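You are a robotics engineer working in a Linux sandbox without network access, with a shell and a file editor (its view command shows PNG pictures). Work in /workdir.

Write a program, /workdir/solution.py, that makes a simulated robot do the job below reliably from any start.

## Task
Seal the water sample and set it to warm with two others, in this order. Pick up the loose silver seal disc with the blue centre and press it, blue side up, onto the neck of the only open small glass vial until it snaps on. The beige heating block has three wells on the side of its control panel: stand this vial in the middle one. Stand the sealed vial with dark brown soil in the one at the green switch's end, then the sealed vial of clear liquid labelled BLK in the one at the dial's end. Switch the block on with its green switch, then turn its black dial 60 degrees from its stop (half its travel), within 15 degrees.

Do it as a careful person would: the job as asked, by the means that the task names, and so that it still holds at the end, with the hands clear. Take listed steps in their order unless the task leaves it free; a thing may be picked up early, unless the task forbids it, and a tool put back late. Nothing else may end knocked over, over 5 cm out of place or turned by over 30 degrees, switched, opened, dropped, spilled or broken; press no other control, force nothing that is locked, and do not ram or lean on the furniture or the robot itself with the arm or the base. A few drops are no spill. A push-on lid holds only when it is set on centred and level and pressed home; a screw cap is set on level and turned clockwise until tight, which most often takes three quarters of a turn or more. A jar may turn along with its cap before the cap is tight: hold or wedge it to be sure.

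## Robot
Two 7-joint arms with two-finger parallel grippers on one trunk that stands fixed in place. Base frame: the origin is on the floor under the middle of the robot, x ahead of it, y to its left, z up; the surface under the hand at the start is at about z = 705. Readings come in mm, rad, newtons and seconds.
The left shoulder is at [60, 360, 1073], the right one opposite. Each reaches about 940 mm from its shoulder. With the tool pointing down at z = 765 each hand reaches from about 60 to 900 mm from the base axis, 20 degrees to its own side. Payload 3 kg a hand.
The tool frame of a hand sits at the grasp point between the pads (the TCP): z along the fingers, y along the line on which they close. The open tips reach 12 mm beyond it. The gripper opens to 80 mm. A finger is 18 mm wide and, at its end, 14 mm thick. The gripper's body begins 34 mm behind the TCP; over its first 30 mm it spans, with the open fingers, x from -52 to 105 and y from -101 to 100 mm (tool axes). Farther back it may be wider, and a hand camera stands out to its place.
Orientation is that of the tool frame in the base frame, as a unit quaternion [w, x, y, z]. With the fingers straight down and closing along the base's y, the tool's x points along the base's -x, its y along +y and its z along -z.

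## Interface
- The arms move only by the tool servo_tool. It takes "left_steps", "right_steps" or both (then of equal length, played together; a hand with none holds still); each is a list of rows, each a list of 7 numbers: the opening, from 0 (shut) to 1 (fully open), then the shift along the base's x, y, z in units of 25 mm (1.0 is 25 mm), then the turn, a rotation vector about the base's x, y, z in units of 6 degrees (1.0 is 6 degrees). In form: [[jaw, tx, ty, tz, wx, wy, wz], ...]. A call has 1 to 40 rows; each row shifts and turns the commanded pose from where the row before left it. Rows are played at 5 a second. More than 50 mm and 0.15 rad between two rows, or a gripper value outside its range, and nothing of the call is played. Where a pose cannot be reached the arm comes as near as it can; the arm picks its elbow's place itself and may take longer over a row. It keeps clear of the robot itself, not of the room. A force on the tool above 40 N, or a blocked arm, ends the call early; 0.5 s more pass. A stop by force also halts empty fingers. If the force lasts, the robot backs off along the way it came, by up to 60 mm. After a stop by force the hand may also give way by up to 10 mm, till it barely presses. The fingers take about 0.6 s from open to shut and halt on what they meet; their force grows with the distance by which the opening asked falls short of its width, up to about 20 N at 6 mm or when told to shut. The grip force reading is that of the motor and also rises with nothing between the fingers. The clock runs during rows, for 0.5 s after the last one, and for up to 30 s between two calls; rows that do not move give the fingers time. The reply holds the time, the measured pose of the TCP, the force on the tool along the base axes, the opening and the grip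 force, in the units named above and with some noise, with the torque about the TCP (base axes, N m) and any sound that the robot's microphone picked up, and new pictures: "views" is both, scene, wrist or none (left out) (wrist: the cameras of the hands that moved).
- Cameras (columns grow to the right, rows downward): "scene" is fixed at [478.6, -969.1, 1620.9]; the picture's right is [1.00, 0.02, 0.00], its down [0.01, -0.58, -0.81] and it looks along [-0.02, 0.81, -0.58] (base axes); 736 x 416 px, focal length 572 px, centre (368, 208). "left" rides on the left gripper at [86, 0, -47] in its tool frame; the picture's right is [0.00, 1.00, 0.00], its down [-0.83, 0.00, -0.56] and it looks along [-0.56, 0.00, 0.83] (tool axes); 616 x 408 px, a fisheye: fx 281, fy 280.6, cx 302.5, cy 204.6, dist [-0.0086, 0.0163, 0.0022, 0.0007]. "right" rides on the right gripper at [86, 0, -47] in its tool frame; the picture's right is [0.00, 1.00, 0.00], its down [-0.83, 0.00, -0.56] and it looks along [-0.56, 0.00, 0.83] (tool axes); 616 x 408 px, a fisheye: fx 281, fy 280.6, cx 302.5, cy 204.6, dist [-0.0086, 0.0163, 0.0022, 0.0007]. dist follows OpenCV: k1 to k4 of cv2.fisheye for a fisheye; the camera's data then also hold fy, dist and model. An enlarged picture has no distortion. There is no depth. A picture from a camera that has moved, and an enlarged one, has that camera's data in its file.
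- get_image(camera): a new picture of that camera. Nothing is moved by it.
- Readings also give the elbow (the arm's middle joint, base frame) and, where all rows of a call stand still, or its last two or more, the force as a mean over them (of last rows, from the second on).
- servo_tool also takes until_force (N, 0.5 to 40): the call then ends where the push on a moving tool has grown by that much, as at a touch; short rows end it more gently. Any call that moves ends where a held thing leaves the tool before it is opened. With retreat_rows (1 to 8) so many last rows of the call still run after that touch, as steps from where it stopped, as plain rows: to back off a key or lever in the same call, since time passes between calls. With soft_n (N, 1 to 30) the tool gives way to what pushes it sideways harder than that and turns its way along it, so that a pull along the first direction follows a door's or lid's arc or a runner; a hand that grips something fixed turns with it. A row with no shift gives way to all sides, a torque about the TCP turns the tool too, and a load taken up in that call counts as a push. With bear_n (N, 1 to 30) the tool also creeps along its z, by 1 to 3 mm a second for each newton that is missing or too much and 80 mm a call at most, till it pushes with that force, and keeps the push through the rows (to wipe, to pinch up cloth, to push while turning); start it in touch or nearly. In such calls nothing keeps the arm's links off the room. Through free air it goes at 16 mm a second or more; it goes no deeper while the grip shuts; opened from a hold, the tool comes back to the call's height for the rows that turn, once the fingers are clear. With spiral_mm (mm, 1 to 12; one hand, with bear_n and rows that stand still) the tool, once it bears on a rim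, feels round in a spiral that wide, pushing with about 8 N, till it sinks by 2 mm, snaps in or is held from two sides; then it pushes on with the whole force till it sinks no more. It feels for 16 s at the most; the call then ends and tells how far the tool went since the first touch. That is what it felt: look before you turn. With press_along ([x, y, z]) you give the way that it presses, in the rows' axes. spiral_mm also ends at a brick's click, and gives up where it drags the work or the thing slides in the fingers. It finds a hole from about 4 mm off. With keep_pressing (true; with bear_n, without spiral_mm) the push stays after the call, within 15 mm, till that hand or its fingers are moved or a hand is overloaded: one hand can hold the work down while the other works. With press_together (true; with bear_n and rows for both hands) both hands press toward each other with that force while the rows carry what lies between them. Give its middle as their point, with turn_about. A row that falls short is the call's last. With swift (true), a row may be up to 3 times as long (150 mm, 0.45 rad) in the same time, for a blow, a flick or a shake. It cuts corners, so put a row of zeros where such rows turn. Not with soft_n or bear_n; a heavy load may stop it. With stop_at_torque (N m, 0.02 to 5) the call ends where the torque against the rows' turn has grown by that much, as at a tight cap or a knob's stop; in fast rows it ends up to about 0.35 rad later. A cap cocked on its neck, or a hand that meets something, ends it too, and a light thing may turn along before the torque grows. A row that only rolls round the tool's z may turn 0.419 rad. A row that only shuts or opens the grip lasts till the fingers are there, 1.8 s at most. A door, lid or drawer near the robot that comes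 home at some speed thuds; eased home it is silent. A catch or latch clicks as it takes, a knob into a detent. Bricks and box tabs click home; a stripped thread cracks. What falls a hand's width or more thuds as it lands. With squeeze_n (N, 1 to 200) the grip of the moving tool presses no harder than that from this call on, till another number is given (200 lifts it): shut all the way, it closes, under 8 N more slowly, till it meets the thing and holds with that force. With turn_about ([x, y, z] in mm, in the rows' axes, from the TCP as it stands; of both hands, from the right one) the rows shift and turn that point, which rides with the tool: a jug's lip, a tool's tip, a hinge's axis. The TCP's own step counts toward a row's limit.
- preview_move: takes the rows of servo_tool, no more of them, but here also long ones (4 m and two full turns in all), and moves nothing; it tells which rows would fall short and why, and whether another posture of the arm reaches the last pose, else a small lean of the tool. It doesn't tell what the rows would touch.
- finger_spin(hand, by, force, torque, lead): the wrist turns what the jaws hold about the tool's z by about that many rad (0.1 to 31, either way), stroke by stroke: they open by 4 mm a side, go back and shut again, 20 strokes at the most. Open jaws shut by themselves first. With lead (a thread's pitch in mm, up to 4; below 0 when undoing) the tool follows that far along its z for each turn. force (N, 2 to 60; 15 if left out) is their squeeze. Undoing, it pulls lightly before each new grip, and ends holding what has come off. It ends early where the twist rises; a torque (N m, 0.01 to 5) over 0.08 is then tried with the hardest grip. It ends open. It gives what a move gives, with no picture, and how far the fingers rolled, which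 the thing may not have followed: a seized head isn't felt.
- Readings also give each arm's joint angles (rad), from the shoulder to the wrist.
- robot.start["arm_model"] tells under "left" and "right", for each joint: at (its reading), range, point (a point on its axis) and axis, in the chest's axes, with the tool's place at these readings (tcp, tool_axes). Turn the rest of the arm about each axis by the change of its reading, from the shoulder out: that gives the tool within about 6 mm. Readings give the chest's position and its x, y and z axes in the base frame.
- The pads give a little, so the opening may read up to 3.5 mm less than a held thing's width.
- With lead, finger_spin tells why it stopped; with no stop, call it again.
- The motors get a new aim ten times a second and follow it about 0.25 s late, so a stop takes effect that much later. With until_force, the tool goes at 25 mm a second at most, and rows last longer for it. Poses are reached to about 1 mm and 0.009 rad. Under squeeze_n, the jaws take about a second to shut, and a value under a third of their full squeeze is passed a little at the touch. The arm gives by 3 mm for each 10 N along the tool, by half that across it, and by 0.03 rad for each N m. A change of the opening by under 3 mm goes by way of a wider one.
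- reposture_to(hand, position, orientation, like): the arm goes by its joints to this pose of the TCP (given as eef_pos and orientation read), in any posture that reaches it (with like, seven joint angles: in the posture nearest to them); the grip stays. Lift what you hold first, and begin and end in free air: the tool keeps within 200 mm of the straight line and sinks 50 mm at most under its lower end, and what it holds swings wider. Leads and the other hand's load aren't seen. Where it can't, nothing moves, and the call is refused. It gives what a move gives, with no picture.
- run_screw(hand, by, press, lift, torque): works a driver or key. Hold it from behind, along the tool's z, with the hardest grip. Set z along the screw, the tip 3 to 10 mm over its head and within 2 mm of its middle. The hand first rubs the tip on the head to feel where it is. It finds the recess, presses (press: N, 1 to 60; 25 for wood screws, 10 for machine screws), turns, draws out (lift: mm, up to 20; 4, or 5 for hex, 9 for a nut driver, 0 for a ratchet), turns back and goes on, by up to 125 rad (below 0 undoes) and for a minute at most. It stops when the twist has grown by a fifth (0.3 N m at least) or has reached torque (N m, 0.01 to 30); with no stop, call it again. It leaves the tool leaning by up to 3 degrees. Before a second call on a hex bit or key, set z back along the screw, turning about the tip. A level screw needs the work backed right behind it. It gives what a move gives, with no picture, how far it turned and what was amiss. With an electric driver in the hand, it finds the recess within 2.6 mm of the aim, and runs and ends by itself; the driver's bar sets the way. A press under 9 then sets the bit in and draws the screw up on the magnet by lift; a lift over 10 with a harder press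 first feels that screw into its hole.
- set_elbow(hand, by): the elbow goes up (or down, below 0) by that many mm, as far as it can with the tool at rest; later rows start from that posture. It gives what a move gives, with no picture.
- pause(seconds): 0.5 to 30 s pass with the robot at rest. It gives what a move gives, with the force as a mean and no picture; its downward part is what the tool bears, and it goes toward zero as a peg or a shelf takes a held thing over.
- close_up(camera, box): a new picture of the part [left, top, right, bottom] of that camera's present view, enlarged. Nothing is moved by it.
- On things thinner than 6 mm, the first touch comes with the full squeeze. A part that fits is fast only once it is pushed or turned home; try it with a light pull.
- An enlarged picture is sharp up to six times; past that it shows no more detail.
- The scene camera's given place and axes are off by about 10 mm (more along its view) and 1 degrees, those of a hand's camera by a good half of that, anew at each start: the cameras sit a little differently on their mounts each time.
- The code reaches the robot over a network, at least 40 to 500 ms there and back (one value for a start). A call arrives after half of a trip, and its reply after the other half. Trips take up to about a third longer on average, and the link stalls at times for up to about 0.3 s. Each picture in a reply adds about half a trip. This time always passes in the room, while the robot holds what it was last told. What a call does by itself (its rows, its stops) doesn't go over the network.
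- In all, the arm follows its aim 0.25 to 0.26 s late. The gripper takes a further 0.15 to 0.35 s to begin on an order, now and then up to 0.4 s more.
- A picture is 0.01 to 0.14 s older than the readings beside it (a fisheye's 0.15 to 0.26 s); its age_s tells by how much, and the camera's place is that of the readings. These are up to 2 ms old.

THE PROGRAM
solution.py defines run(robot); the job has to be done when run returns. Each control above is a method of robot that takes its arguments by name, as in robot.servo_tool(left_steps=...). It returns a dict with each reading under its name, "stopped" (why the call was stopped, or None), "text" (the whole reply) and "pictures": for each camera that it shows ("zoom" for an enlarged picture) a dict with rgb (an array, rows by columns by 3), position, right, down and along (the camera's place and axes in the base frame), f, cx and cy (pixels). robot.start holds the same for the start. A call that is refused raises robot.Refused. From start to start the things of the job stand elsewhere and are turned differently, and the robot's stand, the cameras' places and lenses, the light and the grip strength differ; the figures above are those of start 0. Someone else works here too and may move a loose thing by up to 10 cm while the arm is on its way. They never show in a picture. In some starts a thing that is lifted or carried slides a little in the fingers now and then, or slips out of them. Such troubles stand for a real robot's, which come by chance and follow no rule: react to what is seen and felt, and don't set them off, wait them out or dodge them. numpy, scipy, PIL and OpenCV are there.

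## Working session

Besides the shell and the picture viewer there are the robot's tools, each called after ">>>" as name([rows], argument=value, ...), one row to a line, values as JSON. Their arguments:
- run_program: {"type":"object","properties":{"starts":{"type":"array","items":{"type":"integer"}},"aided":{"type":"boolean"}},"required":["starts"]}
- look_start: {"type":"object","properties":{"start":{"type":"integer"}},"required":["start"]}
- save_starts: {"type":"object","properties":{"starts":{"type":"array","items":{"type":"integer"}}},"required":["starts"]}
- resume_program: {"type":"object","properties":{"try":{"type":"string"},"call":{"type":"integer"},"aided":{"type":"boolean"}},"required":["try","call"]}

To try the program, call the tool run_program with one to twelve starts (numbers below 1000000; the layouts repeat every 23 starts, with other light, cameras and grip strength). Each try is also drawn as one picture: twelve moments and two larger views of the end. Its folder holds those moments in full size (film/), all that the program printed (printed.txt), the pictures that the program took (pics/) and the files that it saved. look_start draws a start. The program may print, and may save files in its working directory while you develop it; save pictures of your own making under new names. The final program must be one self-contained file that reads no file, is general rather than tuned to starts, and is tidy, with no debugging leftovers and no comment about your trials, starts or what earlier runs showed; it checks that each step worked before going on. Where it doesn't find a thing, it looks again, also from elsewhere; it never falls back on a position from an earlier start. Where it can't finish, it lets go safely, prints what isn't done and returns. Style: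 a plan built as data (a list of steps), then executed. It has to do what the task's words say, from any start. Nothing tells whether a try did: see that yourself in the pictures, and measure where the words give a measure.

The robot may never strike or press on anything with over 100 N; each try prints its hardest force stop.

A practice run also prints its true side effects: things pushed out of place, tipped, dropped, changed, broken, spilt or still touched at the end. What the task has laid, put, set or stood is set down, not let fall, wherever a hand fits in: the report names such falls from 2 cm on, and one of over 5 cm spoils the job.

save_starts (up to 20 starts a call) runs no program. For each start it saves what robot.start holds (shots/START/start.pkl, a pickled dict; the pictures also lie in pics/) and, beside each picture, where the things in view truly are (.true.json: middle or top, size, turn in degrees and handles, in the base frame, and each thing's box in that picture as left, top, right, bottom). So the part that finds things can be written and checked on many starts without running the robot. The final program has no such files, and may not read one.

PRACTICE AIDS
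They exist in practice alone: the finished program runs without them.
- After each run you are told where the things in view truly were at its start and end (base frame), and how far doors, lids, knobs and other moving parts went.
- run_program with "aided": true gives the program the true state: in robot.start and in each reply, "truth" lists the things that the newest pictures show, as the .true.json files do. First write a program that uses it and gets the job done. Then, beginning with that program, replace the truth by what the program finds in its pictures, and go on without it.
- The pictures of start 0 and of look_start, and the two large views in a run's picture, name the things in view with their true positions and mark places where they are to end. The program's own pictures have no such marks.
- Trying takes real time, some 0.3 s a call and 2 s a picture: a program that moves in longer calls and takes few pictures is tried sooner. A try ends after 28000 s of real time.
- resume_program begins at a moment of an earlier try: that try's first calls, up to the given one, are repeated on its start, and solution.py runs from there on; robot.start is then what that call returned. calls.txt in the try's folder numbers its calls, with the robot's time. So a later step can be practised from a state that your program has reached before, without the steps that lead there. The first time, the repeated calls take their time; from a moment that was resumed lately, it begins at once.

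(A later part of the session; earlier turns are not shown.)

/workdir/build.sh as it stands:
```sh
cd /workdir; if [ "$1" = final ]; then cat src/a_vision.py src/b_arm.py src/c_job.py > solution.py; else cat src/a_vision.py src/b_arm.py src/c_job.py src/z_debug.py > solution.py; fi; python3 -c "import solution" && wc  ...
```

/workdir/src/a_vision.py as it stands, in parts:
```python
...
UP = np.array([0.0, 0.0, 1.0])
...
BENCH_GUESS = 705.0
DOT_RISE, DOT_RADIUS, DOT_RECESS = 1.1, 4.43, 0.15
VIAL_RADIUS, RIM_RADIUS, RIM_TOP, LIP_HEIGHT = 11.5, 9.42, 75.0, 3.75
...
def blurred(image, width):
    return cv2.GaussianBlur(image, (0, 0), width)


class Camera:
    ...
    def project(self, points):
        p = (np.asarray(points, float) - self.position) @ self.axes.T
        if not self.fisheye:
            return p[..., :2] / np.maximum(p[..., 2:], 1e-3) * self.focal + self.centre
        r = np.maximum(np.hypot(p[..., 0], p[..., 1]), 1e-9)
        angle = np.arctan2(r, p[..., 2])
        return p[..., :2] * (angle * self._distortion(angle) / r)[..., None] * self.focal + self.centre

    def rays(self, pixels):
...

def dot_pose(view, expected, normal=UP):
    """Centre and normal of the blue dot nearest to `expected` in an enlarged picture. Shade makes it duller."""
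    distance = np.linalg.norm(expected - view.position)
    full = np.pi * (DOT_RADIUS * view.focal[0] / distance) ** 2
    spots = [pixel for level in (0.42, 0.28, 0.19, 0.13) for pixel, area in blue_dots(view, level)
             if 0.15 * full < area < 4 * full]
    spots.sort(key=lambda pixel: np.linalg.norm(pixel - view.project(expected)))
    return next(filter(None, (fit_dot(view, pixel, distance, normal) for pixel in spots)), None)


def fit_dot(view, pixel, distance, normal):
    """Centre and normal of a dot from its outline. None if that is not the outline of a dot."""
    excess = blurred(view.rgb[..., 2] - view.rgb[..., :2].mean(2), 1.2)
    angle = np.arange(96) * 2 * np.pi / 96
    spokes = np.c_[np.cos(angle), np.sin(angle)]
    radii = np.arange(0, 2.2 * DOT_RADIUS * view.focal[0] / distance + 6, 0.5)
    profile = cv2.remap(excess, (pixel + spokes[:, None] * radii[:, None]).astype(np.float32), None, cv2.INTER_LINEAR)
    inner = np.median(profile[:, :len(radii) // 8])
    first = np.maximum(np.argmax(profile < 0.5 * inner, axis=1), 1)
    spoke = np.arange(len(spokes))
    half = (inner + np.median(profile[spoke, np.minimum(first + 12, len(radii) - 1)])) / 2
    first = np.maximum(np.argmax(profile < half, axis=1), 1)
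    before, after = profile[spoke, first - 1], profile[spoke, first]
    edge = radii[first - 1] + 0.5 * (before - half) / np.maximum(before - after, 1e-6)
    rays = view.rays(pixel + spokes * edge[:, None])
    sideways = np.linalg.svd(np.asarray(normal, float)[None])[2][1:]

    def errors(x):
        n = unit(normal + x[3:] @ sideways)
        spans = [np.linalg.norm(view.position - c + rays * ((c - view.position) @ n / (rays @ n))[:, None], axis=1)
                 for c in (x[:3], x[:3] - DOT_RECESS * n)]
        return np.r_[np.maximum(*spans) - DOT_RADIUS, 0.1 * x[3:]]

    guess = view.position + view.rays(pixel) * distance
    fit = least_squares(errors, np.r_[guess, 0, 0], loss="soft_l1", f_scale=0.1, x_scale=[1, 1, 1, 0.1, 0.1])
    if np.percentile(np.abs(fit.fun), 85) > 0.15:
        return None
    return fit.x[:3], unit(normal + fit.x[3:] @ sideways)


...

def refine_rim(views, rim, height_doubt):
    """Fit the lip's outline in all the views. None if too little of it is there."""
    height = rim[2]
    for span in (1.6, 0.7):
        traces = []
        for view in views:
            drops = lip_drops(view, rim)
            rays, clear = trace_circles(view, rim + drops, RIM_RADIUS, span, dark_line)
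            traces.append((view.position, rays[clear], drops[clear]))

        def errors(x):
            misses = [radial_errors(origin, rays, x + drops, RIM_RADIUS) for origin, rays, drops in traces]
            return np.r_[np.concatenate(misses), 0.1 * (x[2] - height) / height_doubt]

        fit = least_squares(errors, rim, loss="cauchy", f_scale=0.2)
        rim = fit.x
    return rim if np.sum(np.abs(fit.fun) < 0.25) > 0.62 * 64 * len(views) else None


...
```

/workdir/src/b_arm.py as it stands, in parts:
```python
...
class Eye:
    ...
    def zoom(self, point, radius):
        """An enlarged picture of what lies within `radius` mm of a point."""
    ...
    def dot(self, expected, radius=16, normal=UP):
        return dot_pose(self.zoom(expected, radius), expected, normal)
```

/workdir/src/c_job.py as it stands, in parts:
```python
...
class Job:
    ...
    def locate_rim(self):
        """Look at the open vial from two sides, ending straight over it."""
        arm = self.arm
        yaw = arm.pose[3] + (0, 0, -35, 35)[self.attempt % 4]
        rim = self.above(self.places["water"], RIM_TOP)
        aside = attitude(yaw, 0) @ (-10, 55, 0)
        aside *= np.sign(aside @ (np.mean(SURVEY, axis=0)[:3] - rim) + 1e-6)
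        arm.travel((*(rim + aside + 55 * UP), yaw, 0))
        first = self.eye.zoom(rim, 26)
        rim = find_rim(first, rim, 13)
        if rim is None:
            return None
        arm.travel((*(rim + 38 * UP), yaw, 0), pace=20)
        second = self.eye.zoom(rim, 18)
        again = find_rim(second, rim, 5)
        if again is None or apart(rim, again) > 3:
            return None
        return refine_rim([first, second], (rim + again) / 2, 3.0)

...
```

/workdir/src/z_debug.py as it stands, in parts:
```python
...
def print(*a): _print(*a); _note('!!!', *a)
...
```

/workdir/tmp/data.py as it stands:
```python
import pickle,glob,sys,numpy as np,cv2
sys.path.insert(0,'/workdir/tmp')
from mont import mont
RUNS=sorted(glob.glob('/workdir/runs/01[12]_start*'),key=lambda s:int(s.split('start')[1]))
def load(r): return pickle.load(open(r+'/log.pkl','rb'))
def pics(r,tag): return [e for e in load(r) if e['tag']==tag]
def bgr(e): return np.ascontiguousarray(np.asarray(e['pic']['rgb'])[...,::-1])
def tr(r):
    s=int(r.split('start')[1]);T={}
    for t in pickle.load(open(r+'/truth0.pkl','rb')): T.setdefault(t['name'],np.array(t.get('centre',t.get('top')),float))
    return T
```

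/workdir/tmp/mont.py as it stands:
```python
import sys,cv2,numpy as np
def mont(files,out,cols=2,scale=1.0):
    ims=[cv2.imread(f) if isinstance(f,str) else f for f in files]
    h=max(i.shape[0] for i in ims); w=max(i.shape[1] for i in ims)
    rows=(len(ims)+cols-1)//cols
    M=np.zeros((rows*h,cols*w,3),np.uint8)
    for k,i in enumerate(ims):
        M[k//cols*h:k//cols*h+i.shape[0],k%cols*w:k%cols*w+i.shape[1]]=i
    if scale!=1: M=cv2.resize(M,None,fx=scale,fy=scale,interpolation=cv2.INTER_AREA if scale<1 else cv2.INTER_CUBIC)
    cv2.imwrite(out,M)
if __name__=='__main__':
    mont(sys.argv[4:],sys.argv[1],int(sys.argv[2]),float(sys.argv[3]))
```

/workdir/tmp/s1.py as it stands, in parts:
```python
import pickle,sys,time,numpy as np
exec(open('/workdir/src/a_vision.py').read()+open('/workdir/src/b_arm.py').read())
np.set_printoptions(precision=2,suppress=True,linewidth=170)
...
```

View /workdir/tmp/a.png

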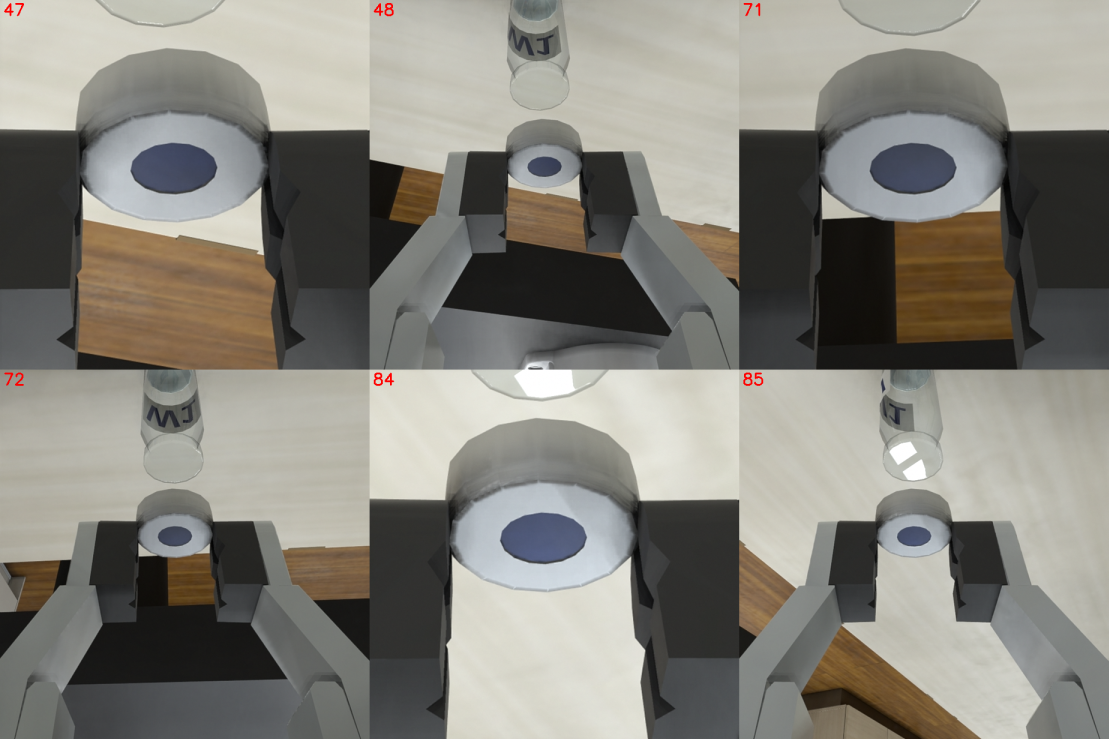

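```bash
cd /workdir && cat > tmp/d3.py <<'E'
import sys,pickle,numpy as np
from scipy.spatial.transform import Rotation as R
np.set_printoptions(precision=2,suppress=True,linewidth=150)
L=pickle.load(open('runs/013_start4/log.pkl','rb'))
C=np.array([[0,1,0],[-0.83,0,-0.56],[-0.56,0,0.83]])
k=0
for e in L[:130]:
    if 'left_eef_pos' in e['reply']: last=e['reply']
    if e['call'] in('close_up','get_image'):
        k+=1
        if k%2: continue
        ax=R.from_quat(np.roll(last['left_orientation'],-1)).as_matrix();p=np.array(last['left_eef_pos']);q=e['pic']
        A=np.array([q['right'],q['down'],q['along']])
        print(e['n'],e['call'][:3],np.array(q['position'])-p-ax@[86,0,-47],(A@ax)[2]*100,(A@ax)[0]*100,q['cx'],q['cy'])
print(last['left_orientation'],q['right'],q['position']);print(L[46]['reply']['text']);print(L[2]['reply']['text'])
E
python3 tmp/d3.py
```

```text
5 get [ 0.76 -0.45 -0.31] [-56.16  -0.1   82.75] [ -0.13 100.     0.03] 302.5 204.6
9 get [ 0.78 -1.02 -0.48] [-56.24  -0.06  82.68] [ -0.05 100.     0.03] 302.5 204.6
13 get [ 0.16 -0.16 -0.28] [-56.39   0.02  82.58] [ -0.02 100.    -0.04] 302.5 204.6
18 clo [-0.29 -0.89 -0.27] [-56.3    0.05  82.64] [ -0.13 100.    -0.15] 280.9 355.7
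22 get [-0.06 -0.65 -0.39] [-56.2    0.18  82.71] [ 0.   99.99 -0.22] 302.5 204.6
26 clo [ 0.13 -0.14  0.04] [-56.4    0.16  82.58] [-0.01 99.99 -0.2 ] 249.0 600.0
39 clo [ 0.07 -0.49  0.23] [-56.21  -0.05  82.7 ] [ -0.08 100.     0.01] 227.6 -383.9
44 clo [ 0.26 -0.57 -0.04] [-56.32  -0.03  82.64] [ -0.09 100.    -0.02] -336.8 34.6
47 clo [ 0.08 -0.21 -0.44] [-56.46  -0.17  82.54] [ -0.11 100.     0.12] 208.1 -372.6
51 get [ 0.32 -0.99 -0.2 ] [-56.37  -0.08  82.6 ] [ -0.14 100.     0.  ] 302.5 204.6
55 get [-0.26 -0.66 -0.51] [-56.39   0.12  82.58] [ -0.04 100.    -0.17] 302.5 204.6
59 clo [ 0.7  -0.78 -0.3 ] [-56.41  -0.03  82.56] [ -0.03 100.     0.02] 228.7 -91.9
64 get [ 0.36 -0.97 -0.46] [-56.46  -0.22  82.54] [ -0.22 100.     0.11] 302.5 204.6
68 clo [ 0.3  -0.31 -0.56] [-56.38   0.04  82.59] [ -0.07 100.    -0.1 ] -327.9 33.8
71 clo [ 0.08 -0.32  0.43] [-56.13   0.01  82.76] [-0.08 99.99 -0.06] 208.1 -372.6
75 get [ 0.38 -0.54 -0.29] [-56.35   0.01  82.62] [-0.09 99.99 -0.06] 302.5 204.6
79 get [ 0.24 -0.61 -0.19] [-56.37   0.02  82.6 ] [ -0.02 100.    -0.03] 302.5 204.6
83 clo [ 0.33 -0.8  -0.12] [-56.35  -0.04  82.61] [  0.09 100.     0.12] 215.3 -98.0
85 clo [ 0.33 -0.8  -0.02] [-56.36  -0.04  82.61] [  0.09 100.     0.11] 259.0 18.0
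90 get [ 0.25 -0.44 -0.07] [-56.26  -0.    82.67] [ 0.   99.99  0.01] 302.5 204.6
94 clo [-0.18 -0.73 -0.12] [-56.27   0.07  82.67] [ 0.02 99.99 -0.06] -327.3 34.5
97 clo [ 0.22 -0.37  0.  ] [-56.36  -0.06  82.61] [ -0.03 100.     0.05] 208.1 -372.6
109 get [ 0.01 -0.67 -0.32] [-56.25  -0.11  82.68] [ -0.21 100.    -0.  ] 302.5 204.6
113 get [ 0.08 -0.6  -0.  ] [-56.24  -0.08  82.68] [-0.02 99.99  0.09] 302.5 204.6
117 clo [-0.24 -0.39 -0.66] [-56.46   0.01  82.53] [ -0.11 100.    -0.08] 252.6 -365.1
122 clo [ 0.19 -0.44 -0.5 ] [-56.38   0.17  82.59] [ -0.04 100.    -0.25] 212.2 -542.8
127 clo [ 0.24 -0.48 -0.07] [-56.38   0.11  82.59] [  0.07 100.    -0.09] 281.7 236.9
[-0.002, 0.939, -0.001, 0.343] [-0. -1. -0.] [917.4  58.  999.6]
5.58 times; it has an f, cx and cy of its own
taken
```

```bash
cd /workdir && grep -l dot_pose tmp/*.py; for f in $(grep -l dot_pose tmp/v*.py); do echo "## $f"; cat $f; done; python3 - <<'E'
import sys;sys.path.insert(0,'/workdir/tmp')
from data import *
import collections
print(collections.Counter(e['tag'] for e in load(RUNS[0])))
E
```

```text
tmp/d2.py
tmp/v3.py
tmp/v5.py
tmp/v6.py
tmp/v7.py
## tmp/v3.py
from v2 import *
import time
M={}
for r in RUNS:
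    m=np.zeros(6);P=truedots(r)-[0,0,1.9];t0=time.time()
    V=[View(e['pic'],m) for e in pics(r,'survey')]
    err=calibrate(V,m);M[r]=m
    dots=match_dots(V,[blue_dots(v) for v in V],np.arange(690,800,4.),5.)
    print(r[-7:],'%.2f %.1fs'%(err,time.time()-t0),m[:3],np.degrees(m[3:]),len(dots),[ (round(p[2],1),len(s)) for p,s in dots if np.linalg.norm(P-p,axis=1).min()<5],'false',[(p.round(),len(s)) for p,s in dots if np.linalg.norm(P-p,axis=1).min()>=5])
    D=min([p for p,s in dots],key=lambda p:np.linalg.norm(p-P[0]))
    z=View(pics(r,'disc_zoom')[0]['pic'],m,View(pics(r,'disc')[0]['pic'],m).white)
    c,n=dot_pose(z,P[0]);print('     zoom',c-D,np.degrees(n[:2]),'range ratio',np.linalg.norm(c-z.position)/np.linalg.norm(z.at_height(z.project(c),D[2])-z.position))
pickle.dump(M,open('M.pkl','wb'))
## tmp/v5.py
from v2 import *
import time,a_vision as A
M=pickle.load(open('M.pkl','rb'))
def zv(r,tag,m,base=None): return View(pics(r,tag)[0]['pic'],m,View(pics(r,base or tag[:-5])[0]['pic'],m).white)
for r in RUNS:
    m=M[r];T=tr(r);W=T['uncrimped water vial']*[1,1,0]+[0,0,780];t0=time.time()
    V=[View(e['pic'],m) for e in pics(r,'survey')]
    c,n=dot_pose(zv(r,'disc_zoom',m),W+[-60,-100,-74])
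    print(r[-7:],'disc',c-W-[-60,-100,-74],np.degrees(n[:2]))
    g,sc=glass_places(V,[430,30],330,705);print('   glass',[(np.round(p-W)[:2].tolist(),round(float(s),3)) for p,s in zip(g[:5],sc)],'blk',(T['blank headspace vial']-W)[:2])
    s,f=zv(r,'vial_side_zoom',m),zv(r,'vial_far_zoom',m)
    a=find_rim(s,W+[5,-4,0],15);b=find_rim(f,W+[5,-4,0],15)
    print('   rim',a-W if a is not None else a,b-W if b is not None else b, 'none:',find_rim(s,W+[-35,20,0],12))
    print('   colour',[np.round(content_colour(V,p,705),2) for p in truedots(r)[1:]])
    B=T['middle front block well']+[0,0,36]
    w=find_wells(View(pics(r,'block_far')[0]['pic'],m),705);w2=refine_wells([zv(r,'block_zoom',m)],*w)
    mo,h=w2;P=View(pics(r,'panel')[0]['pic'],m)
    print('   wells',w[0]-B,np.degrees(w[1]).round(1),mo-B,np.degrees(h).round(2),'green',green_spot(P,mo+SWITCH,h)-mo-SWITCH,display_lit(P,mo+DISPLAY,h),np.degrees(pointer_angle(zv(r,'dial',m,'panel'),mo+DIAL,h) or 9).round(1),'%.1fs'%(time.time()-t0))
## tmp/v6.py
from v2 import *
import time,a_vision as A
M=pickle.load(open('M.pkl','rb'))
def zv(r,tag,m,base=None): return View(pics(r,tag)[0]['pic'],m,View(pics(r,base or tag[:-5])[0]['pic'],m).white)
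for r in RUNS:
    m=M[r];T=tr(r);W=T['uncrimped water vial']*[1,1,0]+[0,0,780]
    c,n=dot_pose(zv(r,'disc_zoom',m),W+[-60,-100,-74]);D=c-W-[-60,-100,-73.9]
    v=zv(r,'vial_side_zoom',m);rim=find_rim(v,W+[5,-4,D[2]],15)
    d=lip_drops(v,rim);rays,clear=trace_circles(v,rim+d,RIM_RADIUS,0.8,dark_line)
    f=least_squares(lambda x:radial_errors(v.position,rays,np.r_[x[:2],rim[2]]+d*x[3],x[2]),np.r_[rim[:2],9.5,1],loss='cauchy',f_scale=.2)
    vf=zv(r,'vial_far_zoom',m);b=find_rim(vf,W+[5,-4,D[2]],15)
    print(r[-7:],'disc',D,'rim-disc',rim-W-D,'R %.2f lip %.2f'%(f.x[2],f.x[3]*LIP_HEIGHT),(np.abs(f.fun)<.25).sum(),'far',None if b is None else b-W-D)
## tmp/v7.py
from v2 import *
M=pickle.load(open('M.pkl','rb'))
def zv(r,tag,m,base=None): return View(pics(r,tag)[0]['pic'],m,View(pics(r,base or tag[:-5])[0]['pic'],m).white)
rows=[]
for r in RUNS:
    m=M[r];T=tr(r);W=T['uncrimped water vial']*[1,1,0]+[0,0,780];D0=W+[-60,-100,-73.9]
    z=zv(r,'disc_zoom',m);c,n=dot_pose(z,D0)
    O=[z.position];Rr=[unit(c-z.position)]
    for tag in ['vial_far','vial_top','vial_side','end']:
        v=View(pics(r,tag)[0]['pic'],m);uv=min([p for p,a in blue_dots(v)],key=lambda p:np.linalg.norm(p-v.project(D0)))
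        O.append(v.position);Rr.append(v.rays(uv))
    D=meeting_point(np.array(O),np.array(Rr))
    rim=find_rim(zv(r,'vial_side_zoom',m),W+[5,-4,D[2]-D0[2]],15)
    print(r[-7:],'tri',D-D0,'pose',c-D0,'radius %.3f'%(DOT_RADIUS*np.linalg.norm(D-z.position)/np.linalg.norm(c-z.position)),'rim-tri',rim-W-(D-D0))
    row=[]
    for P in truedots(r)[1:3]:
      for e in pics(r,'survey'):
        v=View(e['pic'],m);b=P*[1,1,0]+[0,0,705];side=unit(np.cross(b-v.position,UP))
        s,h=np.meshgrid(np.arange(-20,20,.5),np.arange(90,-20,-.8))
        row.append(np.clip(v.sample(v.rgb,b+s[...,None]*side+h[...,None]*UP)*190,0,255).astype(np.uint8)[...,::-1])
    rows.append(np.hstack(row))
mont(rows,'a.png',2,1)
Counter({'move': 15, 'survey': 5, 'block_far': 1, 'block': 1, 'block_zoom': 1, 'panel': 1, 'dial': 1, 'switch': 1, 'vial_far': 1, 'vial_far_zoom': 1, 'vial_top': 1, 'vial_top_zoom': 1, 'vial_side': 1, 'vial_side_zoom': 1, 'disc': 1, 'disc_zoom': 1, 'end': 1})
```

```bash
cd /workdir && cat > tmp/d4.py <<'E'
import sys,pickle,numpy as np,cv2,time,re
sys.path.insert(0,'/workdir/tmp')
from data import *
from scipy.spatial.transform import Rotation as R
src=open('/workdir/src/a_vision.py').read()
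np.set_printoptions(precision=2,suppress=True,linewidth=170)
M=pickle.load(open('/workdir/tmp/M.pkl','rb'))
L=pickle.load(open('/workdir/runs/013_start4/log.pkl','rb'))
mount=np.r_[-4.1,-3.7,-1.4,np.radians([.4,.1,-.2])]
for k in (1.0,1.25,1.5,2.0):
    S={};exec(src.replace("excess = blurred(view.rgb[..., 2] - view.rgb[..., :2].mean(2), 1.2)",f"excess = blurred(view.rgb[..., 2] - {k}*view.rgb[..., :2].mean(2), 1.2)").replace("profile < 0.5 * inner","profile < (inner+np.percentile(profile,15))/2"),S)
    View,dot_pose,unit=S['View'],S['dot_pose'],S['unit']
    rad=[];til=[]
    for r in RUNS:
        m=M[r];T=tr(r);W=T['uncrimped water vial']*[1,1,0]+[0,0,780];D0=W+[-60,-100,-73.9]
        z=View(pics(r,'disc_zoom')[0]['pic'],m,View(pics(r,'disc')[0]['pic'],m).white);c,n=dot_pose(z,D0)
        O=[z.position];Rr=[unit(c-z.position)]
        for tag in ['vial_far','vial_top','vial_side','end']:
            v=View(pics(r,tag)[0]['pic'],m);uv=min([p for p,a in S['blue_dots'](v)],key=lambda p:np.linalg.norm(p-v.project(D0)))
            O.append(v.position);Rr.append(v.rays(uv))
        D=S['meeting_point'](np.array(O),np.array(Rr));rad.append(4.43*np.linalg.norm(D-z.position)/np.linalg.norm(c-z.position));til.append(np.degrees(np.hypot(*n[:2])))
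    print('k',k,np.array(rad),np.array(til))
    out=[]
    for e in L:
        if e['call']=='close_up' and ('gauge' in e['chain'] or 'confirm' in e['chain']) and e['n']<135:
            v=View(e['pic'],mount,np.array([158.,156,146.5]))
            C=np.array([[0,1,0],[-0.8262,0,-0.5633],[-0.5633,0,0.8262]]);ax=v.given_axes.T@C;p=np.array(e['pic']['position'])-ax@[86,0,-47]
            if 'gauge' in e['chain']:
                r=dot_pose(v,p+ax@([0,0,12] if e['n']<100 else [9,0,-11]));out.append((e['n'],r and ((r[0]-p)@ax).round(1).tolist()))
            else:
                r=dot_pose(v,np.array([420,-221,706.]) if e['n']<100 else np.array([481,-121,781.]));out.append((e['n'],r and r[0].round(1).tolist()))
    print(*out)
E
python3 tmp/d4.py
```

```text
k 1.0 [4.43 4.43 4.42 4.43 4.46 4.43 4.44 4.42] [0.77 0.29 0.49 0.39 0.43 0.42 0.59 0.31]
(26, [419.8, -221.5, 706.0]) (29, [419.8, -221.2, 706.6]) (39, [419.6, -221.4, 706.0]) (42, [-0.5, 0.7, 11.9]) (47, [-0.7, 0.7, 12.0]) (48, None) (71, [0.5, 0.7, 11.2]) (72, [45.4, -1.8, -17.7]) (84, [-2.1, 0.8, 12.9]) (85, [-1.4, 0.8, 12.5]) (97, [-1.0, 0.7, 12.2]) (115, [481.3, -121.4, 781.2]) (117, [481.5, -120.9, 781.0]) (119, [481.6, -121.3, 780.9]) (122, [9.7, 0.9, -11.9]) (125, [9.5, 0.9, -11.8]) (128, [9.5, 0.8, -11.8])
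k 1.25 [4.43 4.43 4.43 4.43 4.46 4.43 4.45 4.42] [0.3  0.14 0.13 0.13 0.26 0.09 0.38 0.12]
(26, [419.9, -221.4, 706.4]) (29, [420.3, -221.0, 707.1]) (39, [420.4, -221.1, 706.6]) (42, [1.3, 0.6, 10.7]) (47, [1.3, 0.6, 10.7]) (48, [0.3, 0.7, 11.3]) (71, [1.1, 0.6, 10.8]) (72, [0.3, 0.6, 11.3]) (84, [0.9, 0.6, 10.9]) (85, [-0.1, 0.7, 11.6]) (97, [0.9, 0.6, 10.9]) (115, [481.3, -121.4, 781.4]) (117, [481.6, -120.9, 781.3]) (119, [481.8, -121.2, 781.2]) (122, [10.0, 0.9, -12.1]) (125, [10.0, 0.9, -12.1]) (128, [10.0, 0.8, -12.0])
k 1.5 [4.43 4.43 4.43 4.43 4.46 4.44 4.45 4.42] [0.06 0.37 0.21 0.26 0.43 0.21 0.45 0.36]
(26, [420.0, -221.4, 706.6]) (29, [420.5, -221.0, 707.3]) (39, [420.7, -221.0, 706.8]) (42, [1.6, 0.6, 10.5]) (47, [1.6, 0.6, 10.4]) (48, [0.7, 0.6, 11.0]) (71, [1.5, 0.6, 10.5]) (72, [0.7, 0.6, 11.0]) (84, [1.3, 0.6, 10.6]) (85, [0.6, 0.6, 11.1]) (97, [1.3, 0.6, 10.7]) (115, [481.4, -121.3, 781.5]) (117, [481.6, -120.9, 781.5]) (119, [481.8, -121.2, 781.4]) (122, [10.1, 0.8, -12.1]) (125, [10.2, 0.8, -12.2]) (128, [10.2, 0.8, -12.1])
k 2.0 [4.44 4.44 4.43 4.44 4.47 4.44 4.45 4.43] [0.42 0.68 0.54 0.54 0.76 0.5  0.71 0.69]
(26, [420.1, -221.3, 706.8]) (29, [420.6, -220.9, 707.4]) (39, [421.0, -220.9, 707.0]) (42, [1.7, 0.6, 10.4]) (47, [1.8, 0.6, 10.3]) (48, [1.0, 0.6, 10.9]) (71, [1.7, 0.6, 10.3]) (72, [1.0, 0.6, 10.8]) (84, [1.6, 0.6, 10.4]) (85, [1.1, 0.6, 10.8]) (97, [1.5, 0.6, 10.5]) (115, [481.4, -121.3, 781.7]) (117, [481.7, -120.9, 781.7]) (119, [481.9, -121.2, 781.5]) (122, [10.2, 0.8, -12.2]) (125, [10.3, 0.8, -12.2]) (128, [10.3, 0.8, -12.2])
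```

```bash
cd /workdir && sed -i 's/for k in (1.0,1.25,1.5,2.0):/for k in (1.3,1.6,2.0):/; s/exec(src.replace(/exec(src.replace("1.1, 4.43, 0.15","1.1, 4.43, 0.0").replace(/' tmp/d4.py && python3 tmp/d4.py
```

```text
k 1.3 [4.42 4.42 4.41 4.42 4.45 4.42 4.43 4.41] [1.01 0.63 0.82 0.74 0.72 0.78 0.81 0.65]
(26, [419.8, -221.5, 706.1]) (29, [419.9, -221.2, 706.7]) (39, [420.0, -221.3, 706.2]) (42, [0.8, 0.6, 11.1]) (47, [0.9, 0.6, 11.0]) (48, [-0.1, 0.7, 11.7]) (71, [0.7, 0.6, 11.1]) (72, [-0.1, 0.6, 11.6]) (84, [0.5, 0.7, 11.2]) (85, [-0.4, 0.7, 11.8]) (97, [0.5, 0.6, 11.3]) (115, [481.3, -121.4, 781.2]) (117, [481.5, -120.9, 781.1]) (119, [481.7, -121.2, 781.0]) (122, [9.8, 0.9, -11.9]) (125, [9.8, 0.9, -12.0]) (128, [9.9, 0.8, -11.9])
k 1.6 [4.42 4.42 4.42 4.42 4.45 4.42 4.44 4.41] [0.65 0.35 0.51 0.48 0.44 0.51 0.51 0.35]
(26, [419.9, -221.4, 706.3]) (29, [420.1, -221.1, 706.9]) (39, [420.3, -221.1, 706.5]) (42, [1.1, 0.6, 10.9]) (47, [1.1, 0.6, 10.8]) (48, [0.3, 0.7, 11.4]) (71, [1.0, 0.6, 10.9]) (72, [0.3, 0.6, 11.4]) (84, [0.9, 0.6, 11.0]) (85, [0.2, 0.6, 11.4]) (97, [0.8, 0.6, 11.0]) (115, [481.3, -121.4, 781.3]) (117, [481.6, -120.9, 781.3]) (119, [481.8, -121.2, 781.2]) (122, [10.0, 0.9, -12.0]) (125, [10.0, 0.8, -12.0]) (128, [10.0, 0.8, -12.0])
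k 2.0 [4.42 4.42 4.42 4.43 4.45 4.43 4.44 4.41] [0.38 0.13 0.26 0.26 0.27 0.3  0.3  0.11]
(26, [419.9, -221.4, 706.4]) (29, [420.2, -221.1, 707.0]) (39, [420.4, -221.1, 706.6]) (42, [1.2, 0.6, 10.8]) (47, [1.2, 0.6, 10.7]) (48, [0.5, 0.7, 11.3]) (71, [1.2, 0.6, 10.8]) (72, [0.5, 0.6, 11.2]) (84, [1.0, 0.6, 10.8]) (85, [0.5, 0.6, 11.2]) (97, [0.9, 0.6, 10.9]) (115, [481.4, -121.4, 781.4]) (117, [481.6, -120.9, 781.4]) (119, [481.8, -121.2, 781.2]) (122, [10.0, 0.8, -12.0]) (125, [10.1, 0.8, -12.1]) (128, [10.1, 0.8, -12.1])
```

```bash
cd /workdir && python3 - <<'E'
p='src/a_vision.py';s=open(p).read()
s=s.replace("DOT_RISE, DOT_RADIUS, DOT_RECESS = 1.1, 4.43, 0.15","DOT_RISE, DOT_RADIUS = 1.1, 4.43")
s=s.replace("    excess = blurred(view.rgb[..., 2] - view.rgb[..., :2].mean(2), 1.2)","    dark_blue = blurred(view.rgb[..., 2] - 1.4 * view.rgb[..., :2].mean(2), 1.2)")
s=s.replace("cv2.remap(excess, (pixel","cv2.remap(dark_blue, (pixel")
s=s.replace("profile < 0.5 * inner","profile < (inner + np.percentile(profile, 15)) / 2")
s=s.replace('''        spans = [np.linalg.norm(view.position - c + rays * ((c - view.position) @ n / (rays @ n))[:, None], axis=1)
                 for c in (x[:3], x[:3] - DOT_RECESS * n)]
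        return np.r_[np.maximum(*spans) - DOT_RADIUS, 0.1 * x[3:]]''','''        sight = x[:3] - view.position
        spans = np.linalg.norm(rays * (sight @ n / (rays @ n))[:, None] - sight, axis=1)
        return np.r_[spans - DOT_RADIUS, 0.1 * x[3:]]''')
s=s.replace('''def refine_rim(views, rim, height_doubt):
    """Fit the lip's outline in all the views. None if too little of it is there."""''','''def refine_rim(views, rim, height_doubt, share=0.62):
    """Fit the lip's outline in all the views. None if less than `share` of it is there."""''')
s=s.replace("> 0.62 * 64 * len(views)","> share * 64 * len(views)")
s=s.replace('''def dot_pose(view, expected, normal=UP):
    """Centre and normal of the blue dot nearest to `expected` in an enlarged picture. Shade makes it duller."""''','''def dot_pose(view, expected, reach, normal=UP):
    """Centre and normal of a blue dot within `reach` of `expected`, in an enlarged picture. Shade dulls it."""''')
s=s.replace('''    return next(filter(None, (fit_dot(view, pixel, distance, normal) for pixel in spots)), None)''','''    fits = filter(None, (fit_dot(view, pixel, distance, normal) for pixel in spots))
    return next((fit for fit in fits if np.linalg.norm(fit[0] - expected) < reach), None)''')
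open(p,'w').write(s)
p='src/b_arm.py';s=open(p).read()
s=s.replace("return dot_pose(self.zoom(expected, radius), expected, normal)","return dot_pose(self.zoom(expected, radius), expected, radius, normal)")
open(p,'w').write(s)
p='src/c_job.py';s=open(p).read()
s=s.replace("(rim + again) / 2, 3.0)","(rim + again) / 2, 3.0, 0.35)")
open(p,'w').write(s)
E
sh build.sh
```

```text
1177 solution.py
```

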